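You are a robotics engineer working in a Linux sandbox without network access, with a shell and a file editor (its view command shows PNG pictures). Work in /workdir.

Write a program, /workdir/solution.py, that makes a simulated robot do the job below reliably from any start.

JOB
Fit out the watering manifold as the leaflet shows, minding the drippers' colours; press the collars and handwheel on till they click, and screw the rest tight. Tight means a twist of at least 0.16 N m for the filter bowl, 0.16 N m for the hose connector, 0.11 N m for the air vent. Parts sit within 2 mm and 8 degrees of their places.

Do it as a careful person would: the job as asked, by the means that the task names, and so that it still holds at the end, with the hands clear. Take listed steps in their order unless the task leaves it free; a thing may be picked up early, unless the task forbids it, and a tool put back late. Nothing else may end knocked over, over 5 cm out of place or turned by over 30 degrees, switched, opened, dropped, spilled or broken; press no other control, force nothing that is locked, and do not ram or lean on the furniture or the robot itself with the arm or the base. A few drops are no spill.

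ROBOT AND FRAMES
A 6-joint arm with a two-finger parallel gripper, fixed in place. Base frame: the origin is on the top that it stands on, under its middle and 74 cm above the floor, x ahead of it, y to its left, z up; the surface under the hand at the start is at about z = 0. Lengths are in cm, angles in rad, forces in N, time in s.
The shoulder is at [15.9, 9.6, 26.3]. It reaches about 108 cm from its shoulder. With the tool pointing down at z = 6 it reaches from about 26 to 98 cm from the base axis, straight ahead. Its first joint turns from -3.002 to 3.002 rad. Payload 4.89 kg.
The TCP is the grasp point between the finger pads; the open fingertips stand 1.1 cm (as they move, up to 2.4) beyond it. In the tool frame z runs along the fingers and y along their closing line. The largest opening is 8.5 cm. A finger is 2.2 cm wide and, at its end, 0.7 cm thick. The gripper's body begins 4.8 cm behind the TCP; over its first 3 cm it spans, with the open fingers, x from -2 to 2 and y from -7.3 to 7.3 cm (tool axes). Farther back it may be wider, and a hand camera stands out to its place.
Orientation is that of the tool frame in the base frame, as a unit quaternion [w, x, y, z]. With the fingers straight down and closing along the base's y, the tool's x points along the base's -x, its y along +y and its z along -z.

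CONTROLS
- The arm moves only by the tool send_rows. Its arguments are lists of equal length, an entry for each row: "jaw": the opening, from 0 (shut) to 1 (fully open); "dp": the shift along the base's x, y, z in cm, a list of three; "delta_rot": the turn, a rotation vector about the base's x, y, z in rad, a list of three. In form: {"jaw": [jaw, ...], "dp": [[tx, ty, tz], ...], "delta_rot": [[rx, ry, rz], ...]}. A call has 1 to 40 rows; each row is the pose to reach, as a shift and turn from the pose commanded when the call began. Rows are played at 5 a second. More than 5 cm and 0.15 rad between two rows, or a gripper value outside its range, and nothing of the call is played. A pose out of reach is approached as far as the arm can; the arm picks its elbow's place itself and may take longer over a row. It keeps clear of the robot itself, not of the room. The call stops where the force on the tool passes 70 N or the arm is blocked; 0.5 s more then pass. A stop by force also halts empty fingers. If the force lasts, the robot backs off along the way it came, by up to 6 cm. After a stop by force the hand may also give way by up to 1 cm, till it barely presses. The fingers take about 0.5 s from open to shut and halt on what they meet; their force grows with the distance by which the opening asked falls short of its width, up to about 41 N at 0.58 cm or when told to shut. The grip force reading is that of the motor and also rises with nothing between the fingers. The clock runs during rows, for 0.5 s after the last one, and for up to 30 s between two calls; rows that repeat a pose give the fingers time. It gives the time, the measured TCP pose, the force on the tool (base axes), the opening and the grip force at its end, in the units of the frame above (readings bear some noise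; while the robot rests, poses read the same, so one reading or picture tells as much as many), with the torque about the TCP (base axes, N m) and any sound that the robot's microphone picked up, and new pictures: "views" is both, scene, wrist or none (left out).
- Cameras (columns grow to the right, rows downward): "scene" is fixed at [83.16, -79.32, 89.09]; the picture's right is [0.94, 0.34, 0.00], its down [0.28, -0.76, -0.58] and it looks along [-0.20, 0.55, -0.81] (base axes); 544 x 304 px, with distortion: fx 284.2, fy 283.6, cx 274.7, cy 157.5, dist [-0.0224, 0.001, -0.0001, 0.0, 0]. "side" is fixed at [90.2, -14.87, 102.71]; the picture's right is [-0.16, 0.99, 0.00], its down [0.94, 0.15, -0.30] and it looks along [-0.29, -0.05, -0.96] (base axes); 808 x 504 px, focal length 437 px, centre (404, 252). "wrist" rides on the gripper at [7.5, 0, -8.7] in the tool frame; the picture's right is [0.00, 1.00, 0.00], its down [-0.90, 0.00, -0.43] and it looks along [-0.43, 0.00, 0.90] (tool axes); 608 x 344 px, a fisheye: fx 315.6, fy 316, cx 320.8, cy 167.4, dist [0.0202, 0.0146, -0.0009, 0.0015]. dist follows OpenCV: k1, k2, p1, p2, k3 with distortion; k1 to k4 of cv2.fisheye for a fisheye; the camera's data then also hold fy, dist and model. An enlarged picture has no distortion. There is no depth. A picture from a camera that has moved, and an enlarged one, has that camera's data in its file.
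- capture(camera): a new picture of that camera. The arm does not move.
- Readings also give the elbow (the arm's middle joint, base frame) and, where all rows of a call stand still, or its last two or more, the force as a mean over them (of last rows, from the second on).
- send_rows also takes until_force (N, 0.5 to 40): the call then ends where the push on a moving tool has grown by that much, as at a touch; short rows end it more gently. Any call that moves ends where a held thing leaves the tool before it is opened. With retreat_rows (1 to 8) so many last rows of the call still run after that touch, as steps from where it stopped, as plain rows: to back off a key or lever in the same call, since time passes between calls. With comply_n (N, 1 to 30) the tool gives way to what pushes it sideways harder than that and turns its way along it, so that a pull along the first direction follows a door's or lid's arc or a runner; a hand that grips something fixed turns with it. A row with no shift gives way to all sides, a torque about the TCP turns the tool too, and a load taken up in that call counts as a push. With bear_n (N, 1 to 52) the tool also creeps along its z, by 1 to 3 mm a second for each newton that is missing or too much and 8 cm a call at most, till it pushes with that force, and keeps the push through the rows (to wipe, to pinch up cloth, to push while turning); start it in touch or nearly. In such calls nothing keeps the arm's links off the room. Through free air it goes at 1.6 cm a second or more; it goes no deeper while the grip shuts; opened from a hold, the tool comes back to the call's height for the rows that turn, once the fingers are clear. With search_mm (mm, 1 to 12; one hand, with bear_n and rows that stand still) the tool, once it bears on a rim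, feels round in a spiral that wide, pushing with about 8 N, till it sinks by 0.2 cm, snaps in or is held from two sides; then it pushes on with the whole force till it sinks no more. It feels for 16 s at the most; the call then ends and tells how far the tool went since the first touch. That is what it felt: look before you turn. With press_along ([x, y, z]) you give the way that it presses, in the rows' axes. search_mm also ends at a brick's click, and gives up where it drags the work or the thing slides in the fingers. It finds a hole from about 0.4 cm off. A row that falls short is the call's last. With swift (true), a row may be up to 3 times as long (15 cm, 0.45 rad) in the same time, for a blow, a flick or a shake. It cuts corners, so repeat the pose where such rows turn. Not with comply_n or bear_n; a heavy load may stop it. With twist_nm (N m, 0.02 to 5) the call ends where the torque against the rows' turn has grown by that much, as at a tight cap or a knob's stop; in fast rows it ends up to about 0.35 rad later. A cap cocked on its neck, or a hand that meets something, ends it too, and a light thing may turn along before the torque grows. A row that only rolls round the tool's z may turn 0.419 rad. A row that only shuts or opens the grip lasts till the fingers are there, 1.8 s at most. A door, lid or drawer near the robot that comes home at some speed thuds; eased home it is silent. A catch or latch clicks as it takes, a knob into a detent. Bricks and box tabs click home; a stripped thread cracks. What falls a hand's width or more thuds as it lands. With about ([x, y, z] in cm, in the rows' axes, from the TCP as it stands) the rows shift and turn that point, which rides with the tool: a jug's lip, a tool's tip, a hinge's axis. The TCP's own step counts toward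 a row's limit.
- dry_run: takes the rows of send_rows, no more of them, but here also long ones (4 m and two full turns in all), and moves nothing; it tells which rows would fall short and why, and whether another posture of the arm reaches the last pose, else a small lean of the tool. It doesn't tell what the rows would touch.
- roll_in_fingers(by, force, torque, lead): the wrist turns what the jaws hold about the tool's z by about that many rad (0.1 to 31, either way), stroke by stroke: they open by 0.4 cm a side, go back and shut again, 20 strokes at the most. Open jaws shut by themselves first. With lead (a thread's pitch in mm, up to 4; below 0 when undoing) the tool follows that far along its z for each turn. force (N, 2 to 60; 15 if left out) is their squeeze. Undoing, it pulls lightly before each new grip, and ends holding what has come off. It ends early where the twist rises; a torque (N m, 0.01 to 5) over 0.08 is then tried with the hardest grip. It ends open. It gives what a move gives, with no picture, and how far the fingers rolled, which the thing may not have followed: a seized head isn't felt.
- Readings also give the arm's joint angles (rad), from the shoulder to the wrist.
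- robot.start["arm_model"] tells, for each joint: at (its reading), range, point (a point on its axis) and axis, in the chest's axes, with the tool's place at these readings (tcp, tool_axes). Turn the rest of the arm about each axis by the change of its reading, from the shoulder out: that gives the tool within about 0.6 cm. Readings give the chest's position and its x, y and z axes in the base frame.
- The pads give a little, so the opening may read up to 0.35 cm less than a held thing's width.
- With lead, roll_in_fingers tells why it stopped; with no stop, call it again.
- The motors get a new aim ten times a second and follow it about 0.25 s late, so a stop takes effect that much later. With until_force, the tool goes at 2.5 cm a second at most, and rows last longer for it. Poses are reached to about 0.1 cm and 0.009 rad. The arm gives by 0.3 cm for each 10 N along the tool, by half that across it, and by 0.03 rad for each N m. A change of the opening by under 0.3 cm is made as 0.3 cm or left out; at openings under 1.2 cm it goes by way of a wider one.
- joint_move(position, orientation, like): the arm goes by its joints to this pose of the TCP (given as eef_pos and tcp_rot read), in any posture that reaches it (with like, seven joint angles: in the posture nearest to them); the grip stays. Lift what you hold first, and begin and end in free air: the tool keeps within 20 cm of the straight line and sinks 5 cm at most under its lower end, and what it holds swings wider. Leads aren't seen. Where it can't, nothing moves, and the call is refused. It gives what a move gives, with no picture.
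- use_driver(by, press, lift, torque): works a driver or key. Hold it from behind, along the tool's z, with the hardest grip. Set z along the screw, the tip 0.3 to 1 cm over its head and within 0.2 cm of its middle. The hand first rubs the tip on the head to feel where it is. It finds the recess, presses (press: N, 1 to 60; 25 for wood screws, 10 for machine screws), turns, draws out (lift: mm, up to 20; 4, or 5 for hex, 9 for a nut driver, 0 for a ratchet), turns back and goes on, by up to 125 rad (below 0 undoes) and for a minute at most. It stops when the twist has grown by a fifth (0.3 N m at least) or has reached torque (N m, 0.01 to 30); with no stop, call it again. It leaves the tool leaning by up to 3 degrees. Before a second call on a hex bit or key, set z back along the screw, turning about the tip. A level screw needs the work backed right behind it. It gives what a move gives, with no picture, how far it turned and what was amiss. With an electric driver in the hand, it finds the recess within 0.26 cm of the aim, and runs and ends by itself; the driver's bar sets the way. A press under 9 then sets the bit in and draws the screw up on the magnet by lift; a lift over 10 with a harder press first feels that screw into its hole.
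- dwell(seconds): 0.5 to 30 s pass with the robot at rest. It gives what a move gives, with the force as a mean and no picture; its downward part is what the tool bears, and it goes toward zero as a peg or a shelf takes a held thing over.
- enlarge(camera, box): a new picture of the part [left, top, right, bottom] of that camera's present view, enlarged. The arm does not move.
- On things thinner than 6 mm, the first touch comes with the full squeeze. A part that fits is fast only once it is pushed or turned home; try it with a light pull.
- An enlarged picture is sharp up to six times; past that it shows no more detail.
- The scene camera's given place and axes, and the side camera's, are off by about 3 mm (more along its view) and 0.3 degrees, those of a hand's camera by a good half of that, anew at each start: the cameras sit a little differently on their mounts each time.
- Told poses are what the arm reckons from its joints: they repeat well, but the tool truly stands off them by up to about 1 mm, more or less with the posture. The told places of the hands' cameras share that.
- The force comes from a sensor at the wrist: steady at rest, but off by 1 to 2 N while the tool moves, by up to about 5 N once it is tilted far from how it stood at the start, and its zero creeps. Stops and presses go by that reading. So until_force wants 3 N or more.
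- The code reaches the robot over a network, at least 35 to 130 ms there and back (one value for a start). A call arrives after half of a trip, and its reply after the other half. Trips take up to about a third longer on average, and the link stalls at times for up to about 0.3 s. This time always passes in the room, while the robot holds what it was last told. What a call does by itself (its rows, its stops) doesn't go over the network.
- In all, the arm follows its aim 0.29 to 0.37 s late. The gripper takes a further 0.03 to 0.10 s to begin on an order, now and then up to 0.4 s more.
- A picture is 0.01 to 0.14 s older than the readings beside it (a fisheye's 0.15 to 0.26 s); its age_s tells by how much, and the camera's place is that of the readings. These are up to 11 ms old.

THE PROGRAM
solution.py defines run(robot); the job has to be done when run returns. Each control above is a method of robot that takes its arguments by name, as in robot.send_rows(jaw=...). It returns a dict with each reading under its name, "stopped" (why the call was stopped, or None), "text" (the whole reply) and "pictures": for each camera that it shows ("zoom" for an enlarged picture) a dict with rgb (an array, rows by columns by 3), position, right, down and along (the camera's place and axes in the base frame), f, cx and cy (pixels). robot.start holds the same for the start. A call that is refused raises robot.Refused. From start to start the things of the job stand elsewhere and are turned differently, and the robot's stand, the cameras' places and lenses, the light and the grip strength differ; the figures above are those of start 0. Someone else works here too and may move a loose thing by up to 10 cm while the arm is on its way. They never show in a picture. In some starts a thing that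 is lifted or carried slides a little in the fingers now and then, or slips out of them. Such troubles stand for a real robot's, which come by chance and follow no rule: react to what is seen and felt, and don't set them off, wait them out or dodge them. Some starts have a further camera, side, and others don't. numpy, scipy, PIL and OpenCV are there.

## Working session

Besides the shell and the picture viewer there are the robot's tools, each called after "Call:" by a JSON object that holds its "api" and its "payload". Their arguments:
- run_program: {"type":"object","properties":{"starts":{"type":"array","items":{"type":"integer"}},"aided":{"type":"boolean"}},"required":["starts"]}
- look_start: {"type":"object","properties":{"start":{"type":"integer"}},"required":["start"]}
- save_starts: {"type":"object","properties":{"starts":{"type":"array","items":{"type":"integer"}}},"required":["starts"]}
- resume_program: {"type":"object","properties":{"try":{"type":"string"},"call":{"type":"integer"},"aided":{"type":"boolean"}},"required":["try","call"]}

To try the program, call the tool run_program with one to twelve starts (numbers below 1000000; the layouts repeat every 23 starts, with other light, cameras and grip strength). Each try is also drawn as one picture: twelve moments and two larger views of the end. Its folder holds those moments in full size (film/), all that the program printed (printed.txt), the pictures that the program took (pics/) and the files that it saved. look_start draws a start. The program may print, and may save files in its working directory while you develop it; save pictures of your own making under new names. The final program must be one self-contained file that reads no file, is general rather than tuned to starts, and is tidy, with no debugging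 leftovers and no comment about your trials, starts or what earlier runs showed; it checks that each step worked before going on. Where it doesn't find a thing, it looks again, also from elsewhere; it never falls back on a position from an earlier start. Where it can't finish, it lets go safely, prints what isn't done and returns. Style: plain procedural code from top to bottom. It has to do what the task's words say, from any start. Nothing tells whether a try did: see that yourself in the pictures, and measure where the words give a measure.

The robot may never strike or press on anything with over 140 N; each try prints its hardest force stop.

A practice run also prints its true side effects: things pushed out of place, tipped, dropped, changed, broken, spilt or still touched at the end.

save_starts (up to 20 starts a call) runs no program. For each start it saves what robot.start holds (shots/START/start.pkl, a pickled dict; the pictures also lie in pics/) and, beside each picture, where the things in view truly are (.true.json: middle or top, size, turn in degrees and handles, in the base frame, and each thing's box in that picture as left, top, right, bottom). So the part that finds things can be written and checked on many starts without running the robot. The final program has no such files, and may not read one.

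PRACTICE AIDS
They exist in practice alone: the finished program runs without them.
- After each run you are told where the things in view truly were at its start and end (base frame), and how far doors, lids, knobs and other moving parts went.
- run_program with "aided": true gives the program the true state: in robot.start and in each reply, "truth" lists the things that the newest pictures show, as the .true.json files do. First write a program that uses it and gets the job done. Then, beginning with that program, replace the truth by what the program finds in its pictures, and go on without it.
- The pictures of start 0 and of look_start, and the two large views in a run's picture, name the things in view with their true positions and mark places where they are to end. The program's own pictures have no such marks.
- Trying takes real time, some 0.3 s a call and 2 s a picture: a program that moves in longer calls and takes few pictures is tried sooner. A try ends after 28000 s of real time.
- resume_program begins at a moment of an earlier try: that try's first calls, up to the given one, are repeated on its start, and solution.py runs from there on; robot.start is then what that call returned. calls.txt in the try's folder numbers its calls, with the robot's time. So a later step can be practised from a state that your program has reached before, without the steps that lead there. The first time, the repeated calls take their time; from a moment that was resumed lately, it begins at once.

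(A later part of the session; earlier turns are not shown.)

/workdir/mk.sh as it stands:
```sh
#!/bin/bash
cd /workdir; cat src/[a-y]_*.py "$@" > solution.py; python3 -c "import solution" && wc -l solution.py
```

```bash
cd /workdir && cat src/d_arm.py
```

```text
# ---------------------------------------------------------------------------------------------
# The arm's kinematics and the room that it needs

def turns(axis, angles):
    cross, angles = np.cross(LEVEL, axis), np.asarray(angles, float)[..., None, None]
    return LEVEL + np.sin(angles) * cross + (1 - np.cos(angles)) * cross @ cross


def spun(rotations, vectors):
    return (rotations @ np.asarray(vectors, float)[..., None])[..., 0]


def hand_rotations(headings, tilts):
    """The hand pointing down with its camera looking along the heading, then tilted that way."""
    return turns(UP, headings) @ turns([0, -1, 0], tilts) @ np.diag([-1.0, 1, -1])


def heading_grid(tilts, count=24):
    """All pairs of these tilts and of evenly spread headings."""
    return (a.ravel() for a in np.meshgrid(np.linspace(-np.pi, np.pi, count, endpoint=False), tilts))


def link_poses(joints):
    """How each link has moved from its place at zero, and last the hand's pose."""
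    rotation, origin, poses = LEVEL, np.zeros(3), []
    for k, (axis, point) in enumerate(zip(JOINT_AXES, JOINT_POINTS)):
        step = turns(axis, joints[..., k])
        origin = origin + spun(rotation, point - step @ point)
        rotation = rotation @ step
        poses.append((rotation, origin))
    return poses + [(rotation @ TOOL_AT_ZERO[0], origin + rotation @ TOOL_AT_ZERO[1])]


def joints_for(rotations, points, wrist, slack=0.0):
    """Joint angles for poses of the hand, NaN where out of reach. wrist is 1, or -1 for the flipped
    posture that reaches closer to the base."""
    centre = points - 24.2 * rotations[..., 2] - JOINT_POINTS[0]
    with np.errstate(invalid='ignore', divide='ignore'):
        base = np.arctan2(centre[..., 1], centre[..., 0]) - np.arcsin(13.4 / np.hypot(centre[..., 0], centre[..., 1]))
        centre, rotations = spun(turns(UP, -base), centre), turns(UP, -base) @ rotations
        swing = wrist * np.arccos(rotations[..., 1, 2])
        pitch = np.arctan2(-rotations[..., 0, 2], -rotations[..., 2, 2]) + np.pi * (wrist < 0)
        out, high = centre[..., 0] - 10 * np.cos(pitch), centre[..., 2] + 10 * np.sin(pitch)
        elbow = np.arccos((out ** 2 + high ** 2 - 42.5 ** 2 - 39.2 ** 2) / (2 * 42.5 * 39.2))
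        shoulder = np.arctan2(out, high) - np.arctan2(39.2 * np.sin(elbow), 42.5 + 39.2 * np.cos(elbow))
        rest = turns([1, 0, 0], swing) @ turns([0, -1, 0], pitch) @ rotations @ TOOL_AT_ZERO[0].T
        joints = np.stack([wrap(base), shoulder, elbow, shoulder + elbow - pitch, swing,
                           np.arctan2(rest[..., 0, 2], rest[..., 0, 0])], -1)
    within = ((joints > JOINT_LIMITS[0] - slack) & (joints < JOINT_LIMITS[1] + slack)).all(-1, keepdims=True)
    return np.where(within, joints, np.nan)


def beads(start, end, radius, count):
    """A row of balls, each as x, y, z and radius."""
    return np.c_[np.linspace(start, end, count), np.full(count, radius)]


def hand_balls(gap):
    """Balls that enclose the fingers, the gripper's body and the camera, in the tool frame."""
    inner, tip = gap / 2, tip_length(gap)
    finger = [beads((-1.1, inner + y, tip - z), (1.1, inner + y, tip - z), 0, 3)
              for y, z in ((0, 0), (.7, 0), (.75, 2), (0, 3.8))]
    finger += [beads((x, inner + .7, tip - 5.1), (x, 1.3, -8), .8, 3) for x in (-1.25, 1.25)]
    finger += [beads((0, inner + .65, tip - 1.6), (0, inner + .9, tip - 3.4), .75, 2),
               beads((-.7, inner + 2.1, tip - 5), (.7, inner + 2.1, tip - 5), 1.3, 2),
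               beads((0, 4.6 + gap / 9, -8.2), (0, 2, -7), 2.3, 2)]
    finger = np.vstack(finger)
    return np.vstack([finger, finger * [1, -1, 1, 1], beads((0, 0, -11), (0, 0, -19), 4.6, 3),
                      beads((-4.3, -1, -10.5), (-4.3, 1, -10.5), 2.3, 2), beads((7.9, 0, -10.4), (5, 0, -12), 3, 2)])


def part_balls(shape, pose):
    """Balls that enclose a part."""
    height, radius = height_of(shape), radius_of(shape)
    ends = to_world(pose, [(0, 0, min(radius, height) / 2), (0, 0, height - min(radius, height) / 2)])
    return beads(*ends, 1.12 * radius, 3)


def block(pose, low, high, radius=0.0):
    """An obstacle: a box in this frame, widened in x and y by a radius."""
    low, high = np.array(low, float), np.array(high, float)
    return pose[0], to_world(pose, (low + high) / 2), (high - low) / 2, radius


def pillar(pose, radius, height):
    return block(pose, (0, 0, 0), (0, 0, height), radius)


def envelope(shape):
    """A few cylinders, as radius and height, that together enclose a solid."""
    steps = []
    for r, z in SHAPES[shape][0][::-1]:
        if steps and r < steps[-1][0] + 0.22:
            steps[-1][0] = max(steps[-1][0], r)
        else:
            steps.append([r, z])
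    return steps


def distances(points, blocks):
    """How far each point is from the nearest of these obstacles."""
    nearest = np.full(points.shape[:-1], np.inf)
    for rotation, middle, half, radius in blocks:
        out = np.abs((points - middle) @ rotation) - half
        side = np.linalg.norm(np.maximum(out[..., :2], 0), axis=-1) + np.minimum(out[..., :2].max(-1), 0) - radius
        nearest = np.minimum(nearest, np.where((side > 0) & (out[..., 2] > 0), np.hypot(side, out[..., 2]),
                                               np.maximum(side, out[..., 2])))
    return nearest


def large_obstacles(job):
    """The robot's own stand and the leaflet, each with some room to spare."""
    base = standing((0, 0))
    blocks = [block(base, (-12, -21.5, 7), (15.5, 13.5, 11.2), 0.5), pillar(standing((0, -2)), 11.5, 8),
              pillar(standing((6, 0)), 8.5, 34), pillar(standing((-8.5, -16.7)), 3.5, 120)]
    if job.leaflet is not None:
        sheet = compose(job.leaflet, (turn([-LEAFLET[2], 0, 0]), LEAFLET[3] * UP))
        blocks.append(block(sheet, (-LEAFLET[0], 0, -1), (LEAFLET[0], 18, LEAFLET[1] + 0.5), 0.5))
    return blocks


def manifold_obstacles(job):
    """The manifold with its base, its clips and what has been fitted to it."""
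    blocks = [block(job.manifold, (-BOARD[0], -BOARD[1], 0), BOARD)]
    blocks += [block(job.manifold, (x - 0.4, y - 1.7, 0), (x + 0.4, y + 1.7, 2.4)) for x, y in CLIPS]
    return blocks + [pillar(pose, *step) for shape, pose in manifold_solids(job) for step in envelope(shape)]


def obstacles(job, but=None):
    """Everything that is known to stand on the table, but for one loose part."""
    blocks = large_obstacles(job) + [pillar(standing(xy), RACK[2], RACK[1]) for xy in job.rack]
    blocks += [pillar(part.pose, radius_of(part.shape), height_of(part.shape)) for part in job.loose if part is not but]
    return blocks if job.manifold is None else blocks + manifold_obstacles(job)


def clearance(joints, balls, blocks):
    """The least distance from the arm and the hand's balls to the obstacles and to the upper arm."""
    links = link_poses(joints)

    def placed(link, group):
        return group[:, :3] @ np.swapaxes(links[link][0], -1, -2) + links[link][1][..., None, :]
    groups = [(6, balls), (2, beads((6, 1, 68.8), (6, 15.8, 68.8), 6, 4)), (2, beads((6, .7, 74), (6, .7, 104), 5, 6)),
              (3, beads((6, -1.3, 108), (6, 12.7, 108), 5, 4)), (4, beads((5, 13.4, 108), (17, 13.4, 108), 5, 3)),
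              (4, beads((16, 11.4, 108), (16, 15.4, 108), 5, 2))]
    points = np.concatenate([placed(*group) for group in groups], -2)
    radii = np.concatenate([group[:, 3] for _, group in groups])
    room = np.minimum(distances(points, blocks), points[..., 2]) - radii
    upper = np.vstack([beads((6, 13.8, 26.3), (6, 13.8, 68.8), 7.2, 9), beads((6, 4, 26.3), (6, 15.8, 26.3), 7.8, 3)])
    apart = np.linalg.norm(points[..., None, :] - placed(1, upper)[..., None, :, :], axis=-1) - upper[:, 3]
    inner = np.arange(len(radii)) < len(balls)
    return np.minimum(room.min(-1), (apart.min(-1) - radii)[..., inner].min(-1))


def carried_balls(job):
    balls = hand_balls(job.gap)
    return balls if job.held is None else np.vstack([balls, part_balls(job.held.shape, job.held.pose)])


def ranked(job, rotations, stops, costs, balls, blocks, margin, wrists=(1, -1)):
    """The best of many ways to hold the hand: each is a rotation and a few points that it must reach.
    Gives the index of each and its joint angles at the first point. wrists are the preferred postures."""
    options = []
    for wrist in (1, -1):
        joints = joints_for(np.repeat(rotations[:, None], stops.shape[1], 1), stops, wrist)
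        index = np.flatnonzero(np.isfinite(joints).all((1, 2)) & np.isfinite(costs))
        index = index[clearance(joints[index, -1], balls, blocks) > margin]
        room = clearance(joints[index], balls, blocks).min(1)
        first = joints[index, 0]
        total = (costs[index] + 0.12 * np.abs(first - job.joints).sum(1) + 2.5 * (wrist * job.joints[4] < 0)
                 + 6 * (wrist not in wrists) + 1.5 * np.maximum(margin + 0.8 - room, 0))
        options += [(c, k, q) for c, k, q, r in zip(total, index, first, room) if r > margin]
    return [option[1:] for option in sorted(options, key=lambda option: option[0])]


def between(start, end, step=0.06):
    return np.linspace(start, end, 2 + int(np.abs(end - start).max() / step))


def straight(joints, way):
    """The joint angles along a straight shift of the hand."""
    rotation, point = link_poses(joints)[-1]
    shares = np.linspace(0, 1, 1 + int(np.ceil(np.linalg.norm(way) / 1.5)))[:, None]
    path = joints_for(np.tile(rotation, (len(shares), 1, 1)), point + shares * way, np.sign(joints[4]), 0.04)
    path[0] = joints
    return path


def exits(joints, balls, blocks):
    """Straight paths that come no closer to anything, each with the room at its end: upward, and
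    aslant or a little closer where that does not lead into the open."""
    here, found = clearance(joints, balls, blocks), []
    ways = [UP] + [unit(yawed(k * np.pi / 4) @ [1, 0, slope]) for slope in (2, 0.5) for k in range(8)]
    for least, way in ((min(here - closer, 1.0), way) for closer in (0.15, 0.5) for way in ways):
        for length in (0, 2, 4, 7, 10, 14, 19, 25):
            path = straight(joints, length * way)
            rooms = clearance(path, balls, blocks)
            if not rooms.min() > least:
                break
            if rooms[-1] > 0.6:
                found.append((path, rooms[-1]))
        if any(room > 2 for _, room in found):
            break
    return found[:3] + found[3:][-8:]


def stations(joints, heights, radii):
    """Joint angles with the hand upright above the table, with the base turned about as in joints."""
    found = []
    for swivel in (0, -0.4, 0.4, -0.9, 0.9):
        for height in heights:
            for radius in radii:
                point = on_table(JOINT_POINTS[0]) + yawed(joints[0] + swivel) @ [radius, 13.4, height]
                station = joints_for(hand_rotations(joints[0] + swivel + np.pi / 2, 0), point, np.sign(joints[4]))
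                found.append(np.r_[station[:5], joints[5]])
    return [station for station in found if np.isfinite(station).all()]


def route(start, goal, balls, blocks):
    """A free path of joint angles: up, across and down again, by way of a station if need be."""
    def free(a, b, margin):
        return clearance(between(a, b, 0.03), balls, blocks).min() > margin
    ups, downs = exits(start, balls, blocks), exits(goal, balls, blocks)
    for margin in (2.0, 0.6):
        tops, feet = ([path for path, room in paths if room > margin] for paths in (ups, downs))
        for up, down in sorted(((a, b) for a in tops for b in feet), key=lambda p: len(p[0]) + len(p[1])):
            if free(up[-1], down[-1], margin):
                return np.vstack([up, between(up[-1], down[-1]), down[::-1]])
        for via in [s for q in (start, goal, (start + goal) / 2) for s in stations(q, (22, 36), (32, 48))]:
            up = next((path for path in tops if free(path[-1], via, margin)), None)
            down = up is not None and next((path for path in feet if free(via, path[-1], margin)), False)
            if down is not False:
                return np.vstack([up, between(up[-1], via), between(via, down[-1]), down[::-1]])
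    return None


# ---------------------------------------------------------------------------------------------
# Moving

def note(job, reply):
    """Keep the readings of a reply."""
    if 'pop' in str(reply.get('heard')):
        job.popped.append(min(job.hand[1], np.array(reply['eef_pos'], float), key=lambda point: point[2]))
    quaternion = unit(np.array(reply['tcp_rot'], float))
    cross = np.cross(LEVEL, quaternion[1:])
    job.hand = (LEVEL + 2 * quaternion[0] * cross + 2 * cross @ cross, np.array(reply['eef_pos'], float))
    job.joints = np.delete(reply['joint angles'], 2)
    job.gap, job.squeeze = reply['finger_gap'], reply['gripper_force']
    job.heard += str(reply.get('heard') or '')
    if reply.get('heard'): log('      heard', reply['heard'], reply['time_s'])  #dbg
    if reply.get('stopped') and 'by as much as' not in reply['stopped'] and 'twist at' not in reply['stopped']: log('      stopped', reply['stopped'], reply['time_s'], job.hand[1])  #dbg
    LAST[0] = reply  #dbg
    job.force = np.array(reply.get('mean force') or reply['wrist_force'], float)
    return reply


def send(job, shifts, rotations=None, **options):
    """Play rows of shifts and turns from the present pose, with the opening last asked."""
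    rotations = np.zeros((len(shifts), 3)) if rotations is None else rotations
    return note(job, job.robot.send_rows(jaw=[job.opening / FULL_OPENING] * len(shifts),
                                         dp=np.asarray(shifts, float).tolist(),
                                         delta_rot=np.asarray(rotations, float).tolist(), **options))


def shift(job, by, step=2.0, rest=1, **options):
    """Move the hand in a straight line, by at most step in each row, and rest there for some rows."""
    count = max(1, int(np.ceil(np.linalg.norm(by) / step)))
    return send(job, np.minimum(np.arange(1, count + rest + 1) / count, 1)[:, None] * by, **options)


def set_opening(job, opening):
    job.opening = min(opening, FULL_OPENING)
    return shift(job, np.zeros(3), rest=2)


def settle(job, pose, tolerance=0.03):
    """Bring the hand to a pose that is close by, and correct it until it is there."""
    for _ in range(5):
        by, rotation = pose[1] - job.hand[1], turn_vector(pose[0] @ job.hand[0].T)
        if np.linalg.norm(by) < tolerance and np.linalg.norm(rotation) < 0.2 * tolerance:
            return
        count = int(max(np.linalg.norm(by) / 2, np.linalg.norm(rotation) / 0.1)) + 1
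        shares = np.minimum(np.arange(1, count + 2) / count, 1)[:, None]
        if send(job, shares * by, shares * rotation)['stopped']:
            break
    if np.linalg.norm(pose[1] - job.hand[1]) > tolerance + 0.2:
        raise Setback('the hand does not get to its place')


def rows_along(path):
    """The hand's poses along a path of joint angles, as far apart as a row may be."""
    rotations, points = link_poses(np.vstack([between(a, b, 0.008) for a, b in zip(path, path[1:])]))[-1]
    cosines = (np.einsum('nij,nij->n', rotations[1:], rotations[:-1]) - 1) / 2
    shifts, angles = np.linalg.norm(np.diff(points, axis=0), axis=1), np.arccos(np.minimum(cosines, 1))
    covered = np.r_[0, np.cumsum(np.maximum(shifts / 3.6, angles / 0.125))]
    marks = np.linspace(0, covered[-1], 2 + int(covered[-1]))[1:]
    return [(rotations[k], points[k]) for k in np.searchsorted(covered, marks - 1e-9)]


def turns_from_hand(job, poses):
    """The turns from the hand's present pose to these poses, as rotation vectors without jumps."""
    vectors = [np.zeros(3)]
    for rotation, _ in poses:
        vector = turn_vector(rotation @ job.hand[0].T)
        vectors.append(min(vector, vector - 2 * np.pi * unit(vector), key=lambda v: np.linalg.norm(v - vectors[-1])))
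    return np.array(vectors[1:])


def in_reach(job, poses):
    """Whether the robot itself finds that it can pass through these poses."""
    poses = [poses[k] for k in np.unique(np.linspace(0, len(poses) - 1, 40).round().astype(int))]
    try:
        reply = job.robot.dry_run(jaw=[job.opening / FULL_OPENING] * len(poses),
                                  dp=[(point - job.hand[1]).tolist() for _, point in poses],
                                  delta_rot=turns_from_hand(job, poses).tolist())
    except job.robot.Refused:
        log('dry refused', sys.exc_info()[1])  #dbg
        return False
    if 'fall short' in reply['text']: log('dry', job.joints, poses[-1][1], len(poses), reply['text'][-330:])  #dbg
    return 'fall short' not in reply['text']


def is_holding(job):
    return job.gap > 0.25 and job.squeeze > 1.5


def check_hold(job):
    """Make sure that a held part is still there, and that it has not slid to where it is narrower."""
    held = job.held
    if held is not None and not is_holding(job):
        job.held, job.lost = None, on_table(job.hand[1])
        raise Setback(f'the {held.kind} has left the fingers')
    if held is not None and job.gap < held.gap - 0.3:
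        _, across, along = to_world(held.pose, skin(held.shape)).T
        tip = tip_length(job.gap)
        slid = tip - along[np.abs(across) > job.gap / 2 + 0.05].min(initial=tip)
        held.pose, held.gap, held.tries = (held.pose[0], held.pose[1] + slid * UP), job.gap, MOST_TRIES
        log('  narrower', job.gap, slid)  #dbg
        raise Setback(f'the {held.kind} has slid in the fingers')


def follow(job, poses):
    """Take the hand through these poses, one in each row."""
    poses = poses + poses[-1:]
    while poses:
        rotations = turns_from_hand(job, poses[:40])
        count = np.argmax(np.r_[np.linalg.norm(rotations, axis=1) > 2.8, True])
        reply = send(job, [point - job.hand[1] for _, point in poses[:count]], rotations[:count])
        check_hold(job)
        if reply['stopped'] or np.linalg.norm(job.hand[1] - poses[count - 1][1]) > 1.2:
            raise Setback(f"the arm has stopped on its way: {reply['stopped']}")
        poses = poses[count:]


def travel(job, goal, onward=()):
    """Go to these joint angles along a free path, if there is one and if the poses that are to follow
    are in reach too. Tells whether the arm went."""
    if goal[4] * job.joints[4] < 0:
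        flip_wrist(job)
    path = route(job.joints, goal, carried_balls(job), obstacles(job))
    if path is None or not in_reach(job, rows_along(path) + list(onward)):
        return False
    follow(job, rows_along(path))
    return True


def flip_wrist(job):
    """Change between the two postures of the wrist, high above the table."""
    balls, blocks, wrist = carried_balls(job), obstacles(job), np.sign(job.joints[4])
    for start in stations(job.joints * [1, 1, 1, 1, 1, 0], (25, 22), (30, 36, 42)):
        point = link_poses(start)[-1][1]
        end = np.r_[joints_for(hand_rotations(start[0] + np.pi / 2, 0), point, -wrist)[:5], 0]
        shares = np.linspace(0, 1, 41)[:, None]
        path = start + shares * (end - start) - 0.25 * np.sin(np.pi * shares) * [0, 1, 0, 0, 0, 0]
        if clearance(path, balls, blocks).min() > 2 and travel(job, start) and in_reach(job, rows_along(path)):
            follow(job, rows_along(path))
            if job.joints[4] * wrist < 0:
                return
    raise Setback('the wrist cannot change its posture')


def go_best(job, rotations, stops, costs, balls, blocks, margin, wrists=(1, -1)):
    """Travel to the first point of the best way that proves feasible. Gives its index, or None."""
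    for index, joints in ranked(job, rotations, stops, costs, balls, blocks, margin, wrists)[:25]:
        if travel(job, joints, [(rotations[index], point) for point in stops[index, 1:]]):
            return index
    return None


# ---------------------------------------------------------------------------------------------
# Looking

def look(job):
    """A new view of the hand's camera."""
    reply = job.robot.capture(camera='wrist')
    view = make_view(reply['pictures']['wrist'], job.hand, job.gap)
    remount(view, job.mount)
    return view


def look_closely(job, view, point, radius):
    """An enlarged view of what lies within a radius of this point."""
    half = np.clip(radius * pixels_per_cm(view, point), 50, 165)
    middle = np.clip(project(view, point), half, np.array(view.size) - half)
    reply = job.robot.enlarge(camera='wrist', box=np.r_[middle - half, middle + half].astype(int).tolist())
    close = make_view(reply['pictures']['zoom'], job.hand, job.gap)
    remount(close, job.mount)
    close.wood = view.wood
    return close


def look_at(job, point, distance, heading=None, tilt=0.0, wrists=(1, -1)):
    """Take the camera to where it sees this point from that far, with this heading and tilt if it can."""
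    headings, tilts = heading_grid((0, 0.25, -0.25, 0.5, -0.5, 0.75, -0.75))
    rotations = hand_rotations(headings, tilts)
    eyes = point - distance * rotations @ unit(np.array([-0.36, 0, 1]))
    costs = 2.5 * np.abs(tilts - tilt) + (0 if heading is None else 1.5 * np.abs(wrap(headings - heading)))
    sight = np.linspace(eyes, np.tile(point, (len(eyes), 1)), 20)[:-2]
    costs += 5 * (distances(sight, large_obstacles(job)).min(0) < 0.5)
    stops = (eyes - rotations @ CAMERA_AT)[:, None]
    balls = np.vstack([carried_balls(job), hand_balls(FULL_OPENING)])
    if go_best(job, rotations, stops, costs, balls, obstacles(job), 2, wrists) is None:
        raise Setback('the camera cannot get to its place')
    if job.held is None and job.opening < FULL_OPENING:
        set_opening(job, FULL_OPENING)
    return look(job)
```

```bash
cd /workdir && cat src/b_vision.py
```

```text
# ---------------------------------------------------------------------------------------------
# Geometry

def turn(vector):
    return cv2.Rodrigues(np.asarray(vector, float))[0]


def turn_vector(rotation):
    return cv2.Rodrigues(rotation)[0].ravel()


def yawed(angle):
    return turn([0, 0, angle])


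def unit(vectors):
    return vectors / (np.linalg.norm(vectors, axis=-1, keepdims=True) + 1e-12)


def wrap(angle):
    return (angle + np.pi) % (2 * np.pi) - np.pi


def to_world(pose, points):
    return np.asarray(points, float) @ pose[0].T + pose[1]


def to_local(pose, points):
    return (np.asarray(points, float) - pose[1]) @ pose[0]


def compose(outer, inner):
    return outer[0] @ inner[0], to_world(outer, inner[1])


def relative(outer, pose):
    return outer[0].T @ pose[0], to_local(outer, pose[1])


def standing(xy, z=0.0, yaw=0.0):
    return yawed(yaw), np.array([xy[0], xy[1], z], float)


def on_table(points):
    return points * [1, 1, 0]


def yaw_of(pose):
    return np.arctan2(pose[0][1, 0], pose[0][0, 0])


def lean_of(pose):
    """The angle between a pose's z axis and the vertical."""
    return np.arccos(np.clip(pose[0][2, 2], -1, 1))


def height_of(shape):
    return SHAPES[shape][0][-1][1]


def radius_of(shape):
    return max(r for r, _ in SHAPES[shape][0])


def radii_at(profile, heights, beyond=None):
    """A profile's radius at these heights; beyond is the radius below and above it."""
    r, z = np.array(profile, float).T
    return np.interp(heights, z + 1e-6 * np.arange(len(z)), r, beyond, beyond)


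def tip_length(gap):
    """How far the fingertips stand beyond the TCP at this opening."""
    return np.sqrt(32.5 - (gap / 2 - 0.6) ** 2) - 3.28


def leaflet_points(across, up):
    """Points of the leaflet's face, in the frame under the middle of its lower edge."""
    across, up = np.broadcast_arrays(np.asarray(across, float), np.asarray(up, float))
    return np.stack([across, up * np.sin(LEAFLET[2]), LEAFLET[3] + up * np.cos(LEAFLET[2])], -1)


# ---------------------------------------------------------------------------------------------
# Pictures

def wood_tone(tone):
    """The tone of the table's wood in a picture: the commonest light brown."""
    tone = tone[::3, ::3].reshape(-1, 3)
    warmth, redness, bright = tone[:, 0] - tone[:, 2], tone[:, 0] - tone[:, 1], tone.mean(1)
    brown = (warmth > 5) & (warmth < 60) & (redness > 0.15 * warmth) & (redness < 0.8 * warmth) & (bright > 450)
    if brown.sum() < 200:
        return np.float32([525, 516, 503])
    brown &= bright >= np.percentile(bright[brown], 30)
    return np.median(tone[brown], 0)


def make_view(picture, hand=None, gap=None):
    """A picture with its camera; hand and gap are given where the camera rides on the hand."""
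    axes = np.array([picture['right'], picture['down'], picture['along']], float).T
    left, _, right = np.linalg.svd(axes)
    tone = cv2.GaussianBlur(100 * np.log(picture['rgb'].astype(np.float32) + 25), (0, 0), 0.7)
    dx, dy = (cv2.Sobel(tone, -1, a, b, scale=0.125) for a, b in ((1, 0), (0, 1)))
    return Record(pose=(left @ right, np.array(picture['position'], float)), hand=hand, gap=gap,
                  tone=tone, wood=wood_tone(tone), colours={}, size=tone.shape[1::-1],
                  slopes=np.dstack([(dx * dx).sum(2), (dx * dy).sum(2), (dy * dy).sum(2)]),
                  focal=np.array([picture['f'], picture.get('fy', picture['f'])]),
                  centre=np.array([picture['cx'], picture['cy']]) - 0.5,
                  dist=np.array(picture.get('dist', np.zeros(5)), float), fisheye=picture.get('model') == 'fisheye')


def project(view, points):
    """The pixels at which a view shows these points."""
    local = to_local(view.pose, points)
    flat = local[..., :2] / np.maximum(local[..., 2:], 1e-3)
    r, k = np.linalg.norm(flat, axis=-1, keepdims=True) + 1e-12, view.dist
    if view.fisheye:
        a = np.arctan(r)
        flat = flat / r * a * (1 + a ** 2 * (k[0] + a ** 2 * (k[1] + a ** 2 * (k[2] + a ** 2 * k[3]))))
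    else:
        r = np.minimum(r, 1.5)
        flat = flat * (1 + r ** 2 * (k[0] + r ** 2 * k[1]))
    return np.clip(flat * view.focal + view.centre, -3000, 3000)


def pixels_per_cm(view, point):
    return view.focal[0] / np.linalg.norm(point - view.pose[1])


def sample(image, pixels):
    """The image's values at a two-dimensional array of pixels."""
    return cv2.remap(image, pixels.astype(np.float32), None, cv2.INTER_LINEAR, borderMode=cv2.BORDER_REPLICATE)


def behind_box(eye, points, low, high):
    """Which points have the box low..high between them and the eye."""
    way = points - eye
    way = np.where(np.abs(way) < 1e-9, 1e-9, way)
    a, b = (np.array(low) - eye) / way, (np.array(high) - eye) / way
    enter, leave = np.minimum(a, b).max(-1), np.maximum(a, b).min(-1)
    return (enter < leave) & (enter < 1) & (leave > 0)


def in_sight(view, points):
    """Which points are inside the picture and not behind the fingers."""
    pixels = project(view, points)
    seen = ((pixels > 3) & (pixels < np.array(view.size) - 4)).all(-1)
    if view.hand is not None:
        eye, local = to_local(view.hand, view.pose[1]), to_local(view.hand, points)
        inner, tip = view.gap / 2, tip_length(view.gap)
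        for mirror in ([1, 1, 1], [1, -1, 1]):
            for low, high in (((-1.1, inner - .03, tip - 4), (1.1, inner + .75, tip)),
                              ((-.8, inner + .5, tip - 4), (.8, inner + 1.45, tip - .6)),
                              ((-2, inner - .1, -9), (2, inner + 3.2, tip - 3.9))):
                seen &= ~behind_box(eye * mirror, local * mirror, low, high)
    return seen


# ---------------------------------------------------------------------------------------------
# Outlines and fitting them

def outline(shape, eye):
    """Points and tangents on a solid's rims and flanks, for an eye given in its own frame."""
    outside, bore = SHAPES[shape]
    points, tangents = [], []
    for r, z in np.array(outside + bore)[RIMS[shape]]:
        a = np.linspace(0, 2 * np.pi, int(10 + 22 * r), endpoint=False)
        points.append(np.c_[r * np.cos(a), r * np.sin(a), np.full(len(a), z)])
        tangents.append(np.c_[-np.sin(a), np.cos(a), 0 * a])
    for (r0, z0), (r1, z1) in zip(outside, outside[1:]):
        if z1 - z0 < 0.35:
            continue
        graze = (r0 + (eye[2] - z0) * (r1 - r0) / (z1 - z0)) / (np.hypot(eye[0], eye[1]) + 1e-6)
        for side in (1, -1) if abs(graze) < 0.9 else ():
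            a = np.arctan2(eye[1], eye[0]) + side * np.arccos(graze)
            ends = np.array([[r * np.cos(a), r * np.sin(a), z] for r, z in ((r0, z0), (r1, z1))])
            line, along = line_points(*ends, 0.3)
            points.append(line)
            tangents.append(along)
    return np.vstack(points), np.vstack(tangents)


def line_points(start, end, step):
    """Points along a line, and its direction at each."""
    count = max(1, int(np.linalg.norm(end - start) / step))
    points = start + (np.arange(count)[:, None] + 0.5) / count * (end - start)
    return points, np.tile(unit(end - start), (count, 1))


def polygon_points(corners, step):
    """Points along the sides of a polygon, and the side's direction at each."""
    corners = np.array(corners, float)
    sides = [line_points(a, b, step) for a, b in zip(corners, np.roll(corners, -1, 0))]
    return np.vstack([s[0] for s in sides]), np.vstack([s[1] for s in sides])


def behind_solid(shape, eye, points):
    """Which points a solid hides from the eye; all are given in the solid's frame."""
    outside, bore = (np.array(p, float).reshape(-1, 2) for p in SHAPES[shape])
    way = unit(eye - points)
    middle = np.array([0, 0, outside[[0, -1], 1].mean()])
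    bulk = np.linalg.norm(outside - [0, middle[2]], axis=1).max()
    ahead = ((middle - points) * way).sum(1)
    near = (np.linalg.norm(points + way * ahead[:, None] - middle, axis=1) < bulk) & (ahead > -bulk)
    first = np.maximum(ahead[near] - bulk, 0.05)
    steps = first[:, None] + (ahead[near] + bulk - first)[:, None] * np.linspace(0, 1, 40) ** 1.5
    path = points[near, None] + way[near, None] * steps[..., None]
    r, z = np.hypot(path[..., 0], path[..., 1]), path[..., 2]
    inside = r < radii_at(outside, z, 0) - 0.01
    if len(bore):
        inside &= r > radii_at(bore, z) + 0.01
    near[near] = inside.any(1)
    return near


def visible_edges(view, pose, model):
    """The points and tangents of a model's edges that this view shows, in the base frame.

    A model has solids and screens, as (shape, pose in the model), and may have straight lines.
    Screens only hide what lies behind them."""
    eye = to_local(pose, view.pose[1])
    pieces = [model.lines] if model.lines else []
    for shape, place in model.solids:
        points, tangents = outline(shape, to_local(place, eye))
        pieces.append((to_world(place, points), tangents @ place[0].T))
    points, tangents = (np.vstack(column) for column in zip(*pieces))
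    seen = in_sight(view, to_world(pose, points))
    for shape, place in model.solids + model.screens:
        seen[seen] = ~behind_solid(shape, to_local(place, eye), to_local(place, points[seen]))
    return to_world(pose, points[seen]), tangents[seen] @ pose[0].T


def make_model(solids=(), screens=(), lines=None):
    return Record(solids=list(solids), screens=list(screens), lines=lines)


def picture_normals(view, points, tangents):
    """The pixels of outline points, and the picture's directions along and across the outline there."""
    pixels = project(view, points)
    along = unit(project(view, points + 0.01 * tangents) - pixels)
    return pixels, along, along[:, ::-1] * [-1, 1]


def edge_strength(view, pixels, normals):
    """How clearly the picture has an edge across these normals, from -1 to 1."""
    xx, xy, yy = np.moveaxis(sample(view.slopes, pixels), -1, 0)
    across = np.maximum(xx * normals[:, 0] ** 2 + 2 * xy * normals.prod(1) + yy * normals[:, 1] ** 2, 0)
    across, along = np.sqrt(across), np.sqrt(np.maximum(xx + yy - across, 0))
    return (across - along) / (across + along + 9)


def edge_offsets(view, points, tangents, reach):
    """For each outline point: how many pixels off the picture's edge is, how clear that edge is,
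    how a shift of the point moves it across the edge, and whether that edge runs the right way."""
    pixels, along, normals = picture_normals(view, points, tangents)
    steps = np.arange(-reach - 1, reach + 1.01, 0.5)
    across = pixels[:, None] + normals[:, None] * steps[:, None]
    tone = sum(sample(view.tone, across + k * along[:, None]) for k in (-1, 0, 1)) / 3
    slope = np.linalg.norm(tone[:, 2:] - tone[:, :-2], axis=2)
    before, here, after, steps = slope[:, :-2], slope[:, 1:-1], slope[:, 2:], steps[2:-2]
    merit = np.sqrt(here) * (here >= after) * (here > before) * np.exp(-0.5 * (steps / (0.6 * reach)) ** 2)
    best = np.arange(len(points)), merit.argmax(1)
    bend = np.minimum(before[best] - 2 * here[best] + after[best], -1e-6)
    offsets = steps[best[1]] + np.clip(0.25 * (before[best] - after[best]) / bend, -0.5, 0.5)
    clarity = np.clip((here[best] - 2) / 8, 0, 1) * (merit[best] > 0)
    gains = np.stack([((project(view, points + 0.01 * e) - pixels) * normals).sum(1) / 0.01 for e in LEVEL], 1)
    crisp = edge_strength(view, (pixels + normals * offsets[:, None])[None], normals)[0] > 0.12
    return offsets, clarity, gains, crisp


def nudged(pose, step, pivot=(0, 0, 0)):
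    """The pose after a shift and a turn about a pivot, all given in its own frame."""
    rotation = turn(step[3:])
    return compose(pose, (rotation, step[:3] + pivot - rotation @ pivot))


def slide(view, pose, model, spans, pivot=(0, 0, 0)):
    """The pose on a grid of shifts and turns (spans, in its own frame) that lies best on edges."""
    points, tangents = visible_edges(view, pose, model)
    if len(points) < 8:
        return pose
    keep = slice(None, None, 1 + len(points) // 250)
    normals = picture_normals(view, points[keep], tangents[keep])[2]
    arms = to_local(pose, points[keep]) - pivot
    pitch = 1.6 / pixels_per_cm(view, points.mean(0))
    pitches = [pitch] * 3 + [pitch / np.linalg.norm(arms, axis=1).mean()] * 3
    axes = [np.linspace(-s, s, 2 * min(int(np.ceil(s / p)), 12) + 1) for s, p in zip(spans, pitches)]
    steps = np.stack(np.meshgrid(*axes), -1).reshape(-1, 6)
    moved = arms + pivot + steps[:, None, :3] + np.cross(steps[:, None, 3:], arms)
    score = edge_strength(view, project(view, to_world(pose, moved)), normals).mean(1)
    return nudged(pose, steps[score.argmax()], pivot)


def fit(views, pose, model, slack, reaches=(3, 2, 1.5, 1.5), pivot=(0, 0, 0)):
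    """Fit a model's pose to the edges of some views; slack is how free each shift and turn is.

    Gives the pose and the share of the visible outline that then lies on an edge."""
    stiffness, total = np.diag(1 / np.maximum(slack, 1e-5) ** 2), np.zeros(6)
    for reach in reaches:
        edges = [(view,) + visible_edges(view, pose, model) for view in views]
        edges = [edge + edge_offsets(*edge, reach) for edge in edges if len(edge[1]) >= 15]
        if not edges:
            return pose, 0.0
        points, _, offsets, clarity, gains, crisp = (np.concatenate(column) for column in list(zip(*edges))[1:])
        gains = gains @ pose[0]
        gains = np.c_[gains, np.cross(to_local(pose, points) - pivot, gains)]
        step = np.zeros(6)
        for _ in range(3):
            weights = clarity / (1 + ((offsets - gains @ step) / (0.35 * reach)) ** 2)
            step = np.linalg.solve(gains.T @ (gains * weights[:, None]) + stiffness,
                                   gains.T @ (weights * offsets) - stiffness @ total)
        pose, total = nudged(pose, step, pivot), total + step
    return pose, float(np.mean(crisp * np.exp(-0.5 * ((offsets - gains @ step) / (0.2 + reach / 3)) ** 2)))


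def remount(view, mount):
    """Correct a view of the hand's camera for how that camera really sits on the hand."""
    rotation = view.hand[0]
    view.pose = (turn(rotation @ mount[3:]) @ view.pose[0], view.pose[1] + rotation @ mount[:3])


def calibrate(views, pose, model):
    """Fit the manifold's pose and the mounting error of the hand's camera to several views at once."""
    stiffness = np.diag(1 / np.array([1, 1, 1e-4, 1e-4, 1e-4, .1, .15, .15, .25, .003, .003, .003]) ** 2)
    total = np.zeros(12)
    for reach in (5, 4, 3, 2, 1.5, 1.5, 1.5):
        rows = []
        for view in views:
            points, tangents = visible_edges(view, pose, model)
            offsets, clarity, gains, _ = edge_offsets(view, points, tangents, reach)
            rows.append(np.c_[gains @ pose[0], np.cross(points - pose[1], gains) @ pose[0], -gains @ view.hand[0],
                              -np.cross(points - view.pose[1], gains) @ view.hand[0], offsets, clarity])
        rows = np.vstack(rows)
        gains, offsets, clarity, step = rows[:, :12], rows[:, 12], rows[:, 13], np.zeros(12)
        for _ in range(4):
            weights = 0.3 * clarity / (1 + ((offsets - gains @ step) / (0.35 * reach)) ** 2)
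            step = np.linalg.solve(gains.T @ (gains * weights[:, None]) + stiffness,
                                   gains.T @ (weights * offsets) - stiffness @ total)
        pose, total = nudged(pose, step[:6]), total + step
        for view in views:
            remount(view, step[6:])
    return pose, total[6:]


# ---------------------------------------------------------------------------------------------
# Finding the manifold and the leaflet

def tones(view):
    """Brightness and warmth (red against blue) of each pixel."""
    tone = view.tone / 100
    return tone.mean(2), tone[..., 0] - tone[..., 2]


def sweep(view, image, points, xs, ys, yaws):
    """The image's mean over a group of points, for each place and yaw of the thing that has them.
    xs and ys are in steps of 1 cm. Points that are out of sight count as the image's mean."""
    points = np.array(points, float)
    pad = int(np.linalg.norm(points[:, :2], axis=1).max()) + 2
    grid = np.stack(np.meshgrid(np.arange(xs[0] - pad, xs[-1] + pad + 1, 0.5),
                                np.arange(ys[0] - pad, ys[-1] + pad + 1, 0.5), indexing='ij'), -1)
    total = np.zeros((len(yaws), len(xs), len(ys)), np.float32)
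    for z in np.unique(points[:, 2]):
        plane = np.dstack([grid, np.full(grid.shape[:2], z)])
        layer = np.where(in_sight(view, plane), sample(image, project(view, plane)), image.mean())
        for k, yaw in enumerate(yaws):
            for i, j in np.rint(2 * ((points[points[:, 2] == z] @ yawed(yaw).T)[:, :2] + pad)).astype(int):
                total[k] += layer[i:i + 2 * len(xs):2, j:j + 2 * len(ys):2]
    return total / len(points)


def best_places(score, xs, ys, yaws, count):
    """The poses at the highest separate peaks of a sweep's score."""
    for _ in range(count):
        k, i, j = np.unravel_index(score.argmax(), score.shape)
        yield standing((xs[i], ys[j]), yaw=yaws[k])
        score[np.abs(wrap(yaws - yaws[k])) < 0.4, max(i - 4, 0):i + 5, max(j - 4, 0):j + 5] = -np.inf


def manifold_model(fitted=(), with_board=False):
    """The manifold's edges, with the parts fitted so far as (shape, pose on the manifold)."""
    x, y, z = BOARD
    lines = polygon_points([(-x, -y, z), (x, -y, z), (x, y, z), (-x, y, z)], 0.4) if with_board else None
    return make_model([(shape, standing(at)) for shape, at in FITTINGS] + list(fitted), lines=lines)


def manifold_solids(job):
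    """The manifold's pipes and fittings and the parts fitted so far, in the base frame."""
    pipes = [('pipe', (yawed(yaw) @ turn([0, np.pi / 2, 0]), np.r_[at, 2.2])) for at, yaw in PIPES]
    return [(shape, compose(job.manifold, pose)) for shape, pose in pipes + manifold_model(job.fitted).solids]


def on_seat(job, at, height=0.0):
    """The pose of a part that stands at this place of the manifold."""
    return compose(job.manifold, standing(at, height))


def spot_manifold(view, middle, span, fitted=()):
    """Search a square of the table for the manifold: a pale board with dark pipes on wood."""
    xs, ys = (np.arange(-span, span + 1.0) + round(m) for m in middle[:2])
    yaws = np.radians(np.arange(-180, 180, 5))
    bright, warm = tones(view)
    wood = view.wood / 100
    brass = np.clip(warm - (wood[0] - wood[2]), 0, 0.6)
    grey = np.clip(1 - warm / (wood[0] - wood[2]), 0, 0.8) - brass
    along = np.arange(-12, 12.1, 2)
    board = [(x, y, 1.1) for x in along for y in (-6.4, 0.3) if y < 0 or x < 9]
    pipes = [(x, y, 3.3) for x in along[1:-1] for y in (-3.4, 4.0) if y < 0 or abs(x - VALVE[0]) > 2]
    pipes += [(10.5, y, 3.3) for y in (-1.5, 0.3, 2)]
    around = polygon_points([(-15.3, -9.2, 0), (15.3, -9.2, 0), (15.3, 9.2, 0), (-15.3, 9.2, 0)], 3)[0]

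    def mean(image, points):
        return sweep(view, image, points, xs, ys, yaws)
    score = (mean(grey, board + pipes) - mean(grey, around) + 0.4 * mean(brass, [VALVE + (4.0,)])
             + 0.6 * np.clip(mean(bright, board) - mean(bright, pipes), -0.5, 0.5))
    found = [fit_manifold(view, pose, fitted) for pose in best_places(score, xs, ys, yaws, 3)]
    return max(found, key=lambda f: f[1])


def fit_manifold(view, pose, fitted=()):
    """Fit the manifold from a pose that may be about a centimetre off."""
    model = manifold_model(fitted, with_board=True)
    pose = slide(view, pose, model, (1.0, 1.0, 0, 0, 0, 0.06))
    return fit([view], pose, model, (1, 1, 0, 0, 0, 0.1))


def spot_leaflet(view, manifold):
    """Search behind the manifold for the leaflet: a white sheet with two dark drawings at its foot."""
    middle = to_world(manifold, (0, 20, 0))
    xs, ys = (np.arange(-22, 23.0) + round(m) for m in middle[:2])
    yaws = yaw_of(manifold) + np.radians(np.arange(-50, 51, 2.5))
    bright, warm = tones(view)
    wood = view.wood / 100
    white = np.clip(1 - warm / (wood[0] - wood[2]), 0, 0.7) + np.clip(bright - wood.mean(), -0.6, 0.3)
    rungs, columns = np.array([0.7, 5, 10, 15, 20]), np.arange(-20, 21, 4)
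    sheet = np.vstack([leaflet_points(columns, 0.7), leaflet_points(columns, 20)]
                      + [leaflet_points(x, rungs) for x in (-20.2, 20.2)])
    dark = np.vstack([leaflet_points(x, (2.5, 5)) for x in (9, 12, 15, 18)] + [leaflet_points((-3, 0, 2), 4)])
    beside = np.vstack([leaflet_points(x, rungs) for x in (-22.5, 22.5)] + [[(x, -1.5, 0) for x in columns]])

    def mean(points):
        return sweep(view, white, points, xs, ys, yaws)
    half, length = LEAFLET[:2]
    model = make_model(lines=polygon_points(leaflet_points((-half, half, half, -half), (0, 0, length, length)), 0.7))
    found = []
    for pose in best_places(mean(sheet) - 0.6 * mean(beside) - 0.4 * mean(dark), xs, ys, yaws, 2):
        pose = slide(view, pose, model, (1.5, 1.5, 0, 0, 0, 0.05))
        found.append(fit([view], pose, model, (1, 1, 0.02, 0.003, 0, 0.1)))
    return max(found, key=lambda f: f[1])[0]
```

```bash
cd /workdir && cat exp/weigh.py; echo ----; cat t38.py; echo ----; cat t32.py; echo ----; cat t21.py; echo ---; cat dev.py | head -80
```

```text
def run(robot):
    job = new_job(robot)
    print(job.hand[1], job.gap, job.force, robot.start.get('stopped'))
    if job.hand[1][1] < 0: return
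    job.opening = 6.5
    set_opening(job, 0); print('shut', job.hand[1], job.gap, job.force)
    for k in range(4):
        r = shift(job, (0.4 if k < 2 else 0.7) * UP, 0.4, rest=3); print(job.hand[1][2], job.gap, job.force, r['wrist_force'], r['moment'])
----
from t32 import *
import dev
if len(sys.argv)>1: exec(open('src_bak49/c_parts.py').read(),vars(dev)); locate=dev.locate
job=setup('050_start1047'); fitted(job,10)
job.manifold,q=fit_manifold(W(job,399,3.7),job.manifold,job.fitted); print(q)
ims=[]
for tri in ((501,505,510),(531,536,541),(545,549,554),(567,571,576)):
    views=[Z(job,n+1,W(job,n)) for n in tri]
    point=to_world(views[0].hand,CAMERA_AT+25*unit(np.array([-0.36,0,1])))
    part=locate(job,views,'collar',point)
    print(tri,to_local(job.manifold,point),to_local(job.manifold,middle_of('collar',part.pose)),round(lean_of(part.pose),2),round(part.merit,2),[len(visible_edges(v,part.pose,make_model([('collar',standing((0,0)))],[(o,relative(part.pose,p)) for o,p in solids_near(job,point)]))[0]) for v in views])
for n in (562,584):
    h=W(job,n).hand; print(n,to_local(job.manifold,to_world(h,(0,0,5.5+2))),np.pi-lean_of(h))
----
from dev import *
def setup(run):
    d=glob.glob(f'runs/{run}*')[0]
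    ws=sorted(glob.glob(d+'/pics/*_wrist.png'),key=lambda f:int(f.split('/')[-1].split('_')[0]))
    job=Record(mount=np.zeros(6),rack=[],spots=[],loose=[],wanted={k:KINDS[k][1] for k in KINDS},held=None,fitted=[],lost=None,failed=[],d=d)
    v=make_view(load(d+'/pics/000_scene.png')); pose,q=spot_manifold(v,(45,0),60)
    v=wview(ws[1]); job.manifold,q=spot_manifold(v,pose[1],30); job.leaflet=spot_leaflet(v,job.manifold)
    views=[wview(f) for f in ws[2:6]]
    job.manifold,job.mount=calibrate(views,fit_manifold(views[1],job.manifold)[0],manifold_model())
    print(job.manifold[1],np.degrees(yaw_of(job.manifold)),job.mount)
    return job
def W(job,n,gap=8.5):
    v=wview(f'{job.d}/pics/{n:03d}_wrist.png',gap); remount(v,job.mount); return v
def Z(job,n,wide):
    v=make_view(load(f'{job.d}/pics/{n:03d}_zoom.png'),wide.hand,wide.gap); remount(v,job.mount); v.wood=wide.wood; return v
def fitted(job,n):
    job.fitted=[(KINDS[k][0],standing(at,SEATS[KINDS[k][0]][0])) for k,at in STEPS[:n]]
if __name__=='__main__':
    job=setup('050_start1054'); fitted(job,17); at=HEAD; kind=shape='filter bowl'
    for n,g in ((613,3.3),(633,4.7),(646,5.66),(651,8.5),(654,8.5),(658,8.5),(662,8.5)):
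        v=W(job,n,g); p,q=fit([v],job.manifold,manifold_behind_hand(job),(.3,.3,0,0,0,.01),pivot=at+(0,))
        p2,q2=fit_manifold(v,job.manifold,job.fitted)
        p3,q3=spot_manifold(v,job.manifold[1],14,job.fitted)
        print(n,*[(to_world(a,at+(0,))[:2].round(2).tolist(),round(float(np.degrees(yaw_of(a))),1),round(b,2)) for a,b in((p,q),(p2,q2),(p3,q3))])
        if n==646:
            home=on_seat(job,at,3.6); part=shifted(Z(job,647,v),kind,home,(.06,.06,1),solids_near(job,middle_of(shape,home)));print(part.pose[1]-home[1],part.merit)
    views=[Z(job,n+1,W(job,n)) for n in (654,658,662)]
    part=locate(job,views,kind,middle_of(shape,home)); print(part.pose[1],lean_of(part.pose),part.merit)
----
from dev import *
def small(z,k=0.62):
    p=dict(z['picture']); p['rgb']=cv2.resize(p['rgb'],None,fx=k,fy=k,interpolation=cv2.INTER_AREA); k=p['rgb'].shape[0]/z['picture']['rgb'].shape[0]
    for n in('f','cx','cy'): p[n]*=k
    return dict(z,picture=p)
out=[]
for d in drops():
    if d.kind=='air vent' and not d.truth: continue
    V=[gview(small(z),d.job.mount,g) for g,z in d.closes]
    d.job.loose=[p for p in d.job.loose if p.kind!='x']
    point=d.target+np.random.default_rng(1).uniform(-1.5,1.5,3)
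    b=locate(d.job,V,d.kind,point); one=locate(d.job,V[:1],d.kind,point); none=locate(d.job,V[:1],'air vent' if 'scr' in d.kind else 'filter screen',point)
    print(d.name,d.kind,'%.2f one %.2f none %.2f'%(b.merit,one.merit,none.merit),'err',middle_of(b.shape,b.pose)-d.target,'lean',round(np.degrees(lean_of(b.pose))),[t['tilt'] for t in d.truth][:1],'low %.2f'%lowest_point(b.shape,b.pose))
    out.append((d.name,d.job,b))
pickle.dump(out,open('/tmp/fallen.pkl','wb'))
---
import glob,json,pickle,time,os,sys
import numpy as np,cv2
np.set_printoptions(precision=3,suppress=True,linewidth=200)
exec(''.join(open(f).read() for f in sorted(glob.glob('/workdir/src/[a-y]_*.py'))))
import cam as _cam
load=_cam.load
things,start=_cam.things,_cam.start
CT=np.array([[0,1,0],[-.9022,0,-.4313],[-.4313,0,.9022]])
def wview(f,gap=8.5):
    c=_cam.load(f);W=np.array([c['right'],c['down'],c['along']]).T;R=W@CT
    return make_view(c,(R,c['position']-R@CAMERA_AT),gap)
def draw(im,view,pose,model,col=(255,0,255),k=1):
    for p in project(view,visible_edges(view,pose,model)[0]): cv2.circle(im,(int((p[0]+.5)*k*8-4),int((p[1]+.5)*k*8-4)),5,col,-1,cv2.LINE_AA,3)
def tile(ims,cols,out='/workdir/pics/m.png',size=None):
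    if size: ims=[cv2.resize(i,size,interpolation=cv2.INTER_AREA) for i in ims]
    ims=list(ims)
    while len(ims)%cols: ims.append(ims[0]*0)
    cv2.imwrite(out,np.vstack([np.hstack(ims[i:i+cols]) for i in range(0,len(ims),cols)]))
exec(open('/workdir/devextra.py').read())
def state(run,call):
    f=glob.glob(f'/workdir/runs/{run}*/state_{call}.pkl')[0]
    return Record(**{'failed':[],'popped':[],**pickle.load(open(f,'rb'))})
def gview(g,mount,wide=None):
    v=make_view(g['picture'],g['hand'],g['gap']); remount(v,mount); v.wood=v.wood if wide is None else wood_tone(make_view(wide["picture"]).tone); return v
def drops(pattern='runs/02[6-9]*'):
    for f in sorted(glob.glob(f'/workdir/{pattern}/drop_*.pkl'),key=lambda f:(f.split('/')[-2],int(f.split('_')[-1][:-4]))):
        d=Record(**pickle.load(open(f,'rb'))); d.job=Record(**d.job); d.name=f.split('/')[-2][9:]+'/'+f.split('_')[-1][:-4]
        yield d
```

```bash
cd /workdir && ./mk.sh exp/weigh.py && ls runs | tail -30 && sed -n 615,660p runs/050_start1054/calls.txt | cut -c1-150
```

```text
2048 solution.py
045_start1024
046_start1024
047_start1024
048_start1025
049_start1035
049_start1036
049_start1037
049_start1038
049_start1039
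049_start1040
049_start1041
049_start1042
049_start1043
049_start1044
049_start1045
049_start1046
050_start1047
050_start1048
050_start1049
050_start1050
050_start1051
050_start1052
050_start1053
050_start1054
050_start1055
050_start1056
050_start1057
057_start1048
058_start1048
059_start1048
615 1130.5 s send_rows
616 1131.7 s send_rows
617 1132.8 s send_rows
618 1134.0 s send_rows
619 1135.1 s send_rows
620 1138.3 s send_rows
621 1139.5 s send_rows
622 1140.6 s send_rows
623 1141.8 s send_rows
624 1142.9 s send_rows
625 1144.1 s send_rows
626 1145.7 s send_rows
627 1147.5 s send_rows
628 1147.9 s dry_run
629 1149.8 s send_rows
630 1150.0 s capture
631 1152.9 s dry_run
632 1155.7 s send_rows
633 1155.8 s capture
634 1157.5 s dry_run
635 1159.8 s send_rows
636 1159.9 s capture
637 1162.9 s dry_run
638 1165.3 s send_rows
639 1165.4 s capture
640 1167.1 s dry_run
641 1169.4 s send_rows
642 1169.5 s capture
643 1172.4 s dry_run
644 1174.7 s send_rows
645 1174.9 s capture
646 1176.8 s dry_run
647 1180.5 s send_rows
648 1181.0 s dry_run
649 1182.2 s send_rows
650 1183.3 s send_rows
651 1184.5 s send_rows
652 1185.6 s send_rows
653 1186.8 s send_rows
654 1188.0 s send_rows
655 1188.7 s send_rows
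656 1190.3 s send_rows
657 1192.6 s send_rows
658 1193.1 s dry_run
659 1194.3 s send_rows
660 1195.8 s send_rows
```

Call:
{"api": "resume_program", "payload": {"try": "050_start1054", "call": 625}}

```text
start 1054: the program ran to its end; ended at 1153 s after 5 calls; force stops 0; side effects: dm bowl is still touched; picture: runs/060_start1054/film.png
truly, at the start (base frame, cm): watering manifold middle [32.7, 11.0, 3.4], turned -61.0 degrees; blue dripper middle [20.6, 30.7, 2.7], turned -48.0 degrees; yellow dripper middle [17.8, 33.8, 2.7], turned -48.0 degrees; red dripper middle [15.0, 36.9, 2.7], turned -48.0 degrees; red dripper middle [18.3, 39.9, 2.7], turned -48.0 degrees; blue dripper middle [23.9, 33.6, 2.7], turned -48.0 degrees; yellow dripper middle [21.1, 36.8, 2.7], turned -48.0 degrees; filter seal middle [41.5, -11.2, 0.4], turned -59.0 degrees; filter screen middle [53.1, 2.2, 2.5], turned -71.0 degrees; locking collar middle [6.3, 41.7, 0.8], turned -57.0 degrees; locking collar middle [13.8, 25.1, 0.8], turned -40.0 degrees; locking collar middle [-3.0, 16.9, 0.8], turned -33.0 degrees; locking collar middle [14.3, 45.4, 0.8], turned -56.0 degrees; locking collar middle [3.9, 23.7, 0.8], turned -26.0 degrees; locking collar middle [8.4, 28.7, 0.8], turned -6.0 degrees; filter bowl middle [60.5, -7.6, 3.9], turned -14.0 degrees
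truly, at the end (base frame, cm): watering manifold middle [33.4, 10.8, 5.2], turned -58.0 degrees; blue dripper middle [33.7, 3.9, 8.1], turned -106.0 degrees; yellow dripper middle [35.9, 0.3, 8.5], turned -119.0 degrees; red dripper middle [31.5, 7.4, 7.6], turned -121.0 degrees; red dripper middle [29.3, 10.9, 7.2], turned -105.0 degrees; blue dripper middle [24.8, 17.9, 6.3], turned -74.0 degrees; yellow dripper middle [27.1, 14.5, 6.8], turned -90.0 degrees; filter seal middle [38.3, 10.8, 7.4], turned -27.0 degrees; filter screen middle [38.1, 11.0, 10.0], turned -47.0 degrees; locking collar middle [27.1, 14.4, 5.7], turned -93.0 degrees; locking collar middle [31.5, 7.3, 6.5], turned -87.0 degrees; locking collar middle [36.0, 0.2, 7.4], turned -150.0 degrees; locking collar middle [24.9, 17.9, 5.2], turned 115.0 degrees; locking collar middle [33.7, 3.7, 7.0], turned -90.0 degrees; locking collar middle [29.3, 10.8, 6.1], turned -51.0 degrees; filter bowl middle [38.1, 11.0, 9.7], turned -105.0 degrees
[37.93 11.02 10.36] 6.59 [-0.3 -0.5  0.3] None
shut [37.97 11.05 10.4 ] 4.72 [0.11 0.18 0.74]
10.4 4.72 [-0.46 -0.07 -8.86] [-0.4, 0.0, -9.5] [-0.02, -0.13, 0.0]
10.48 4.72 [ -2.5   -0.56 -21.35] [-2.8, -0.5, -22.0] [0.09, -0.39, 0.04]
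11.87 4.72 [ -0.59  -0.36 -26.65] [0.3, -0.3, -26.7] [0.12, -1.07, -0.07]
12.57 4.72 [ -0.16  -0.14 -27.29] [-0.1, -0.1, -27.3] [0.1, -1.08, -0.01]
```

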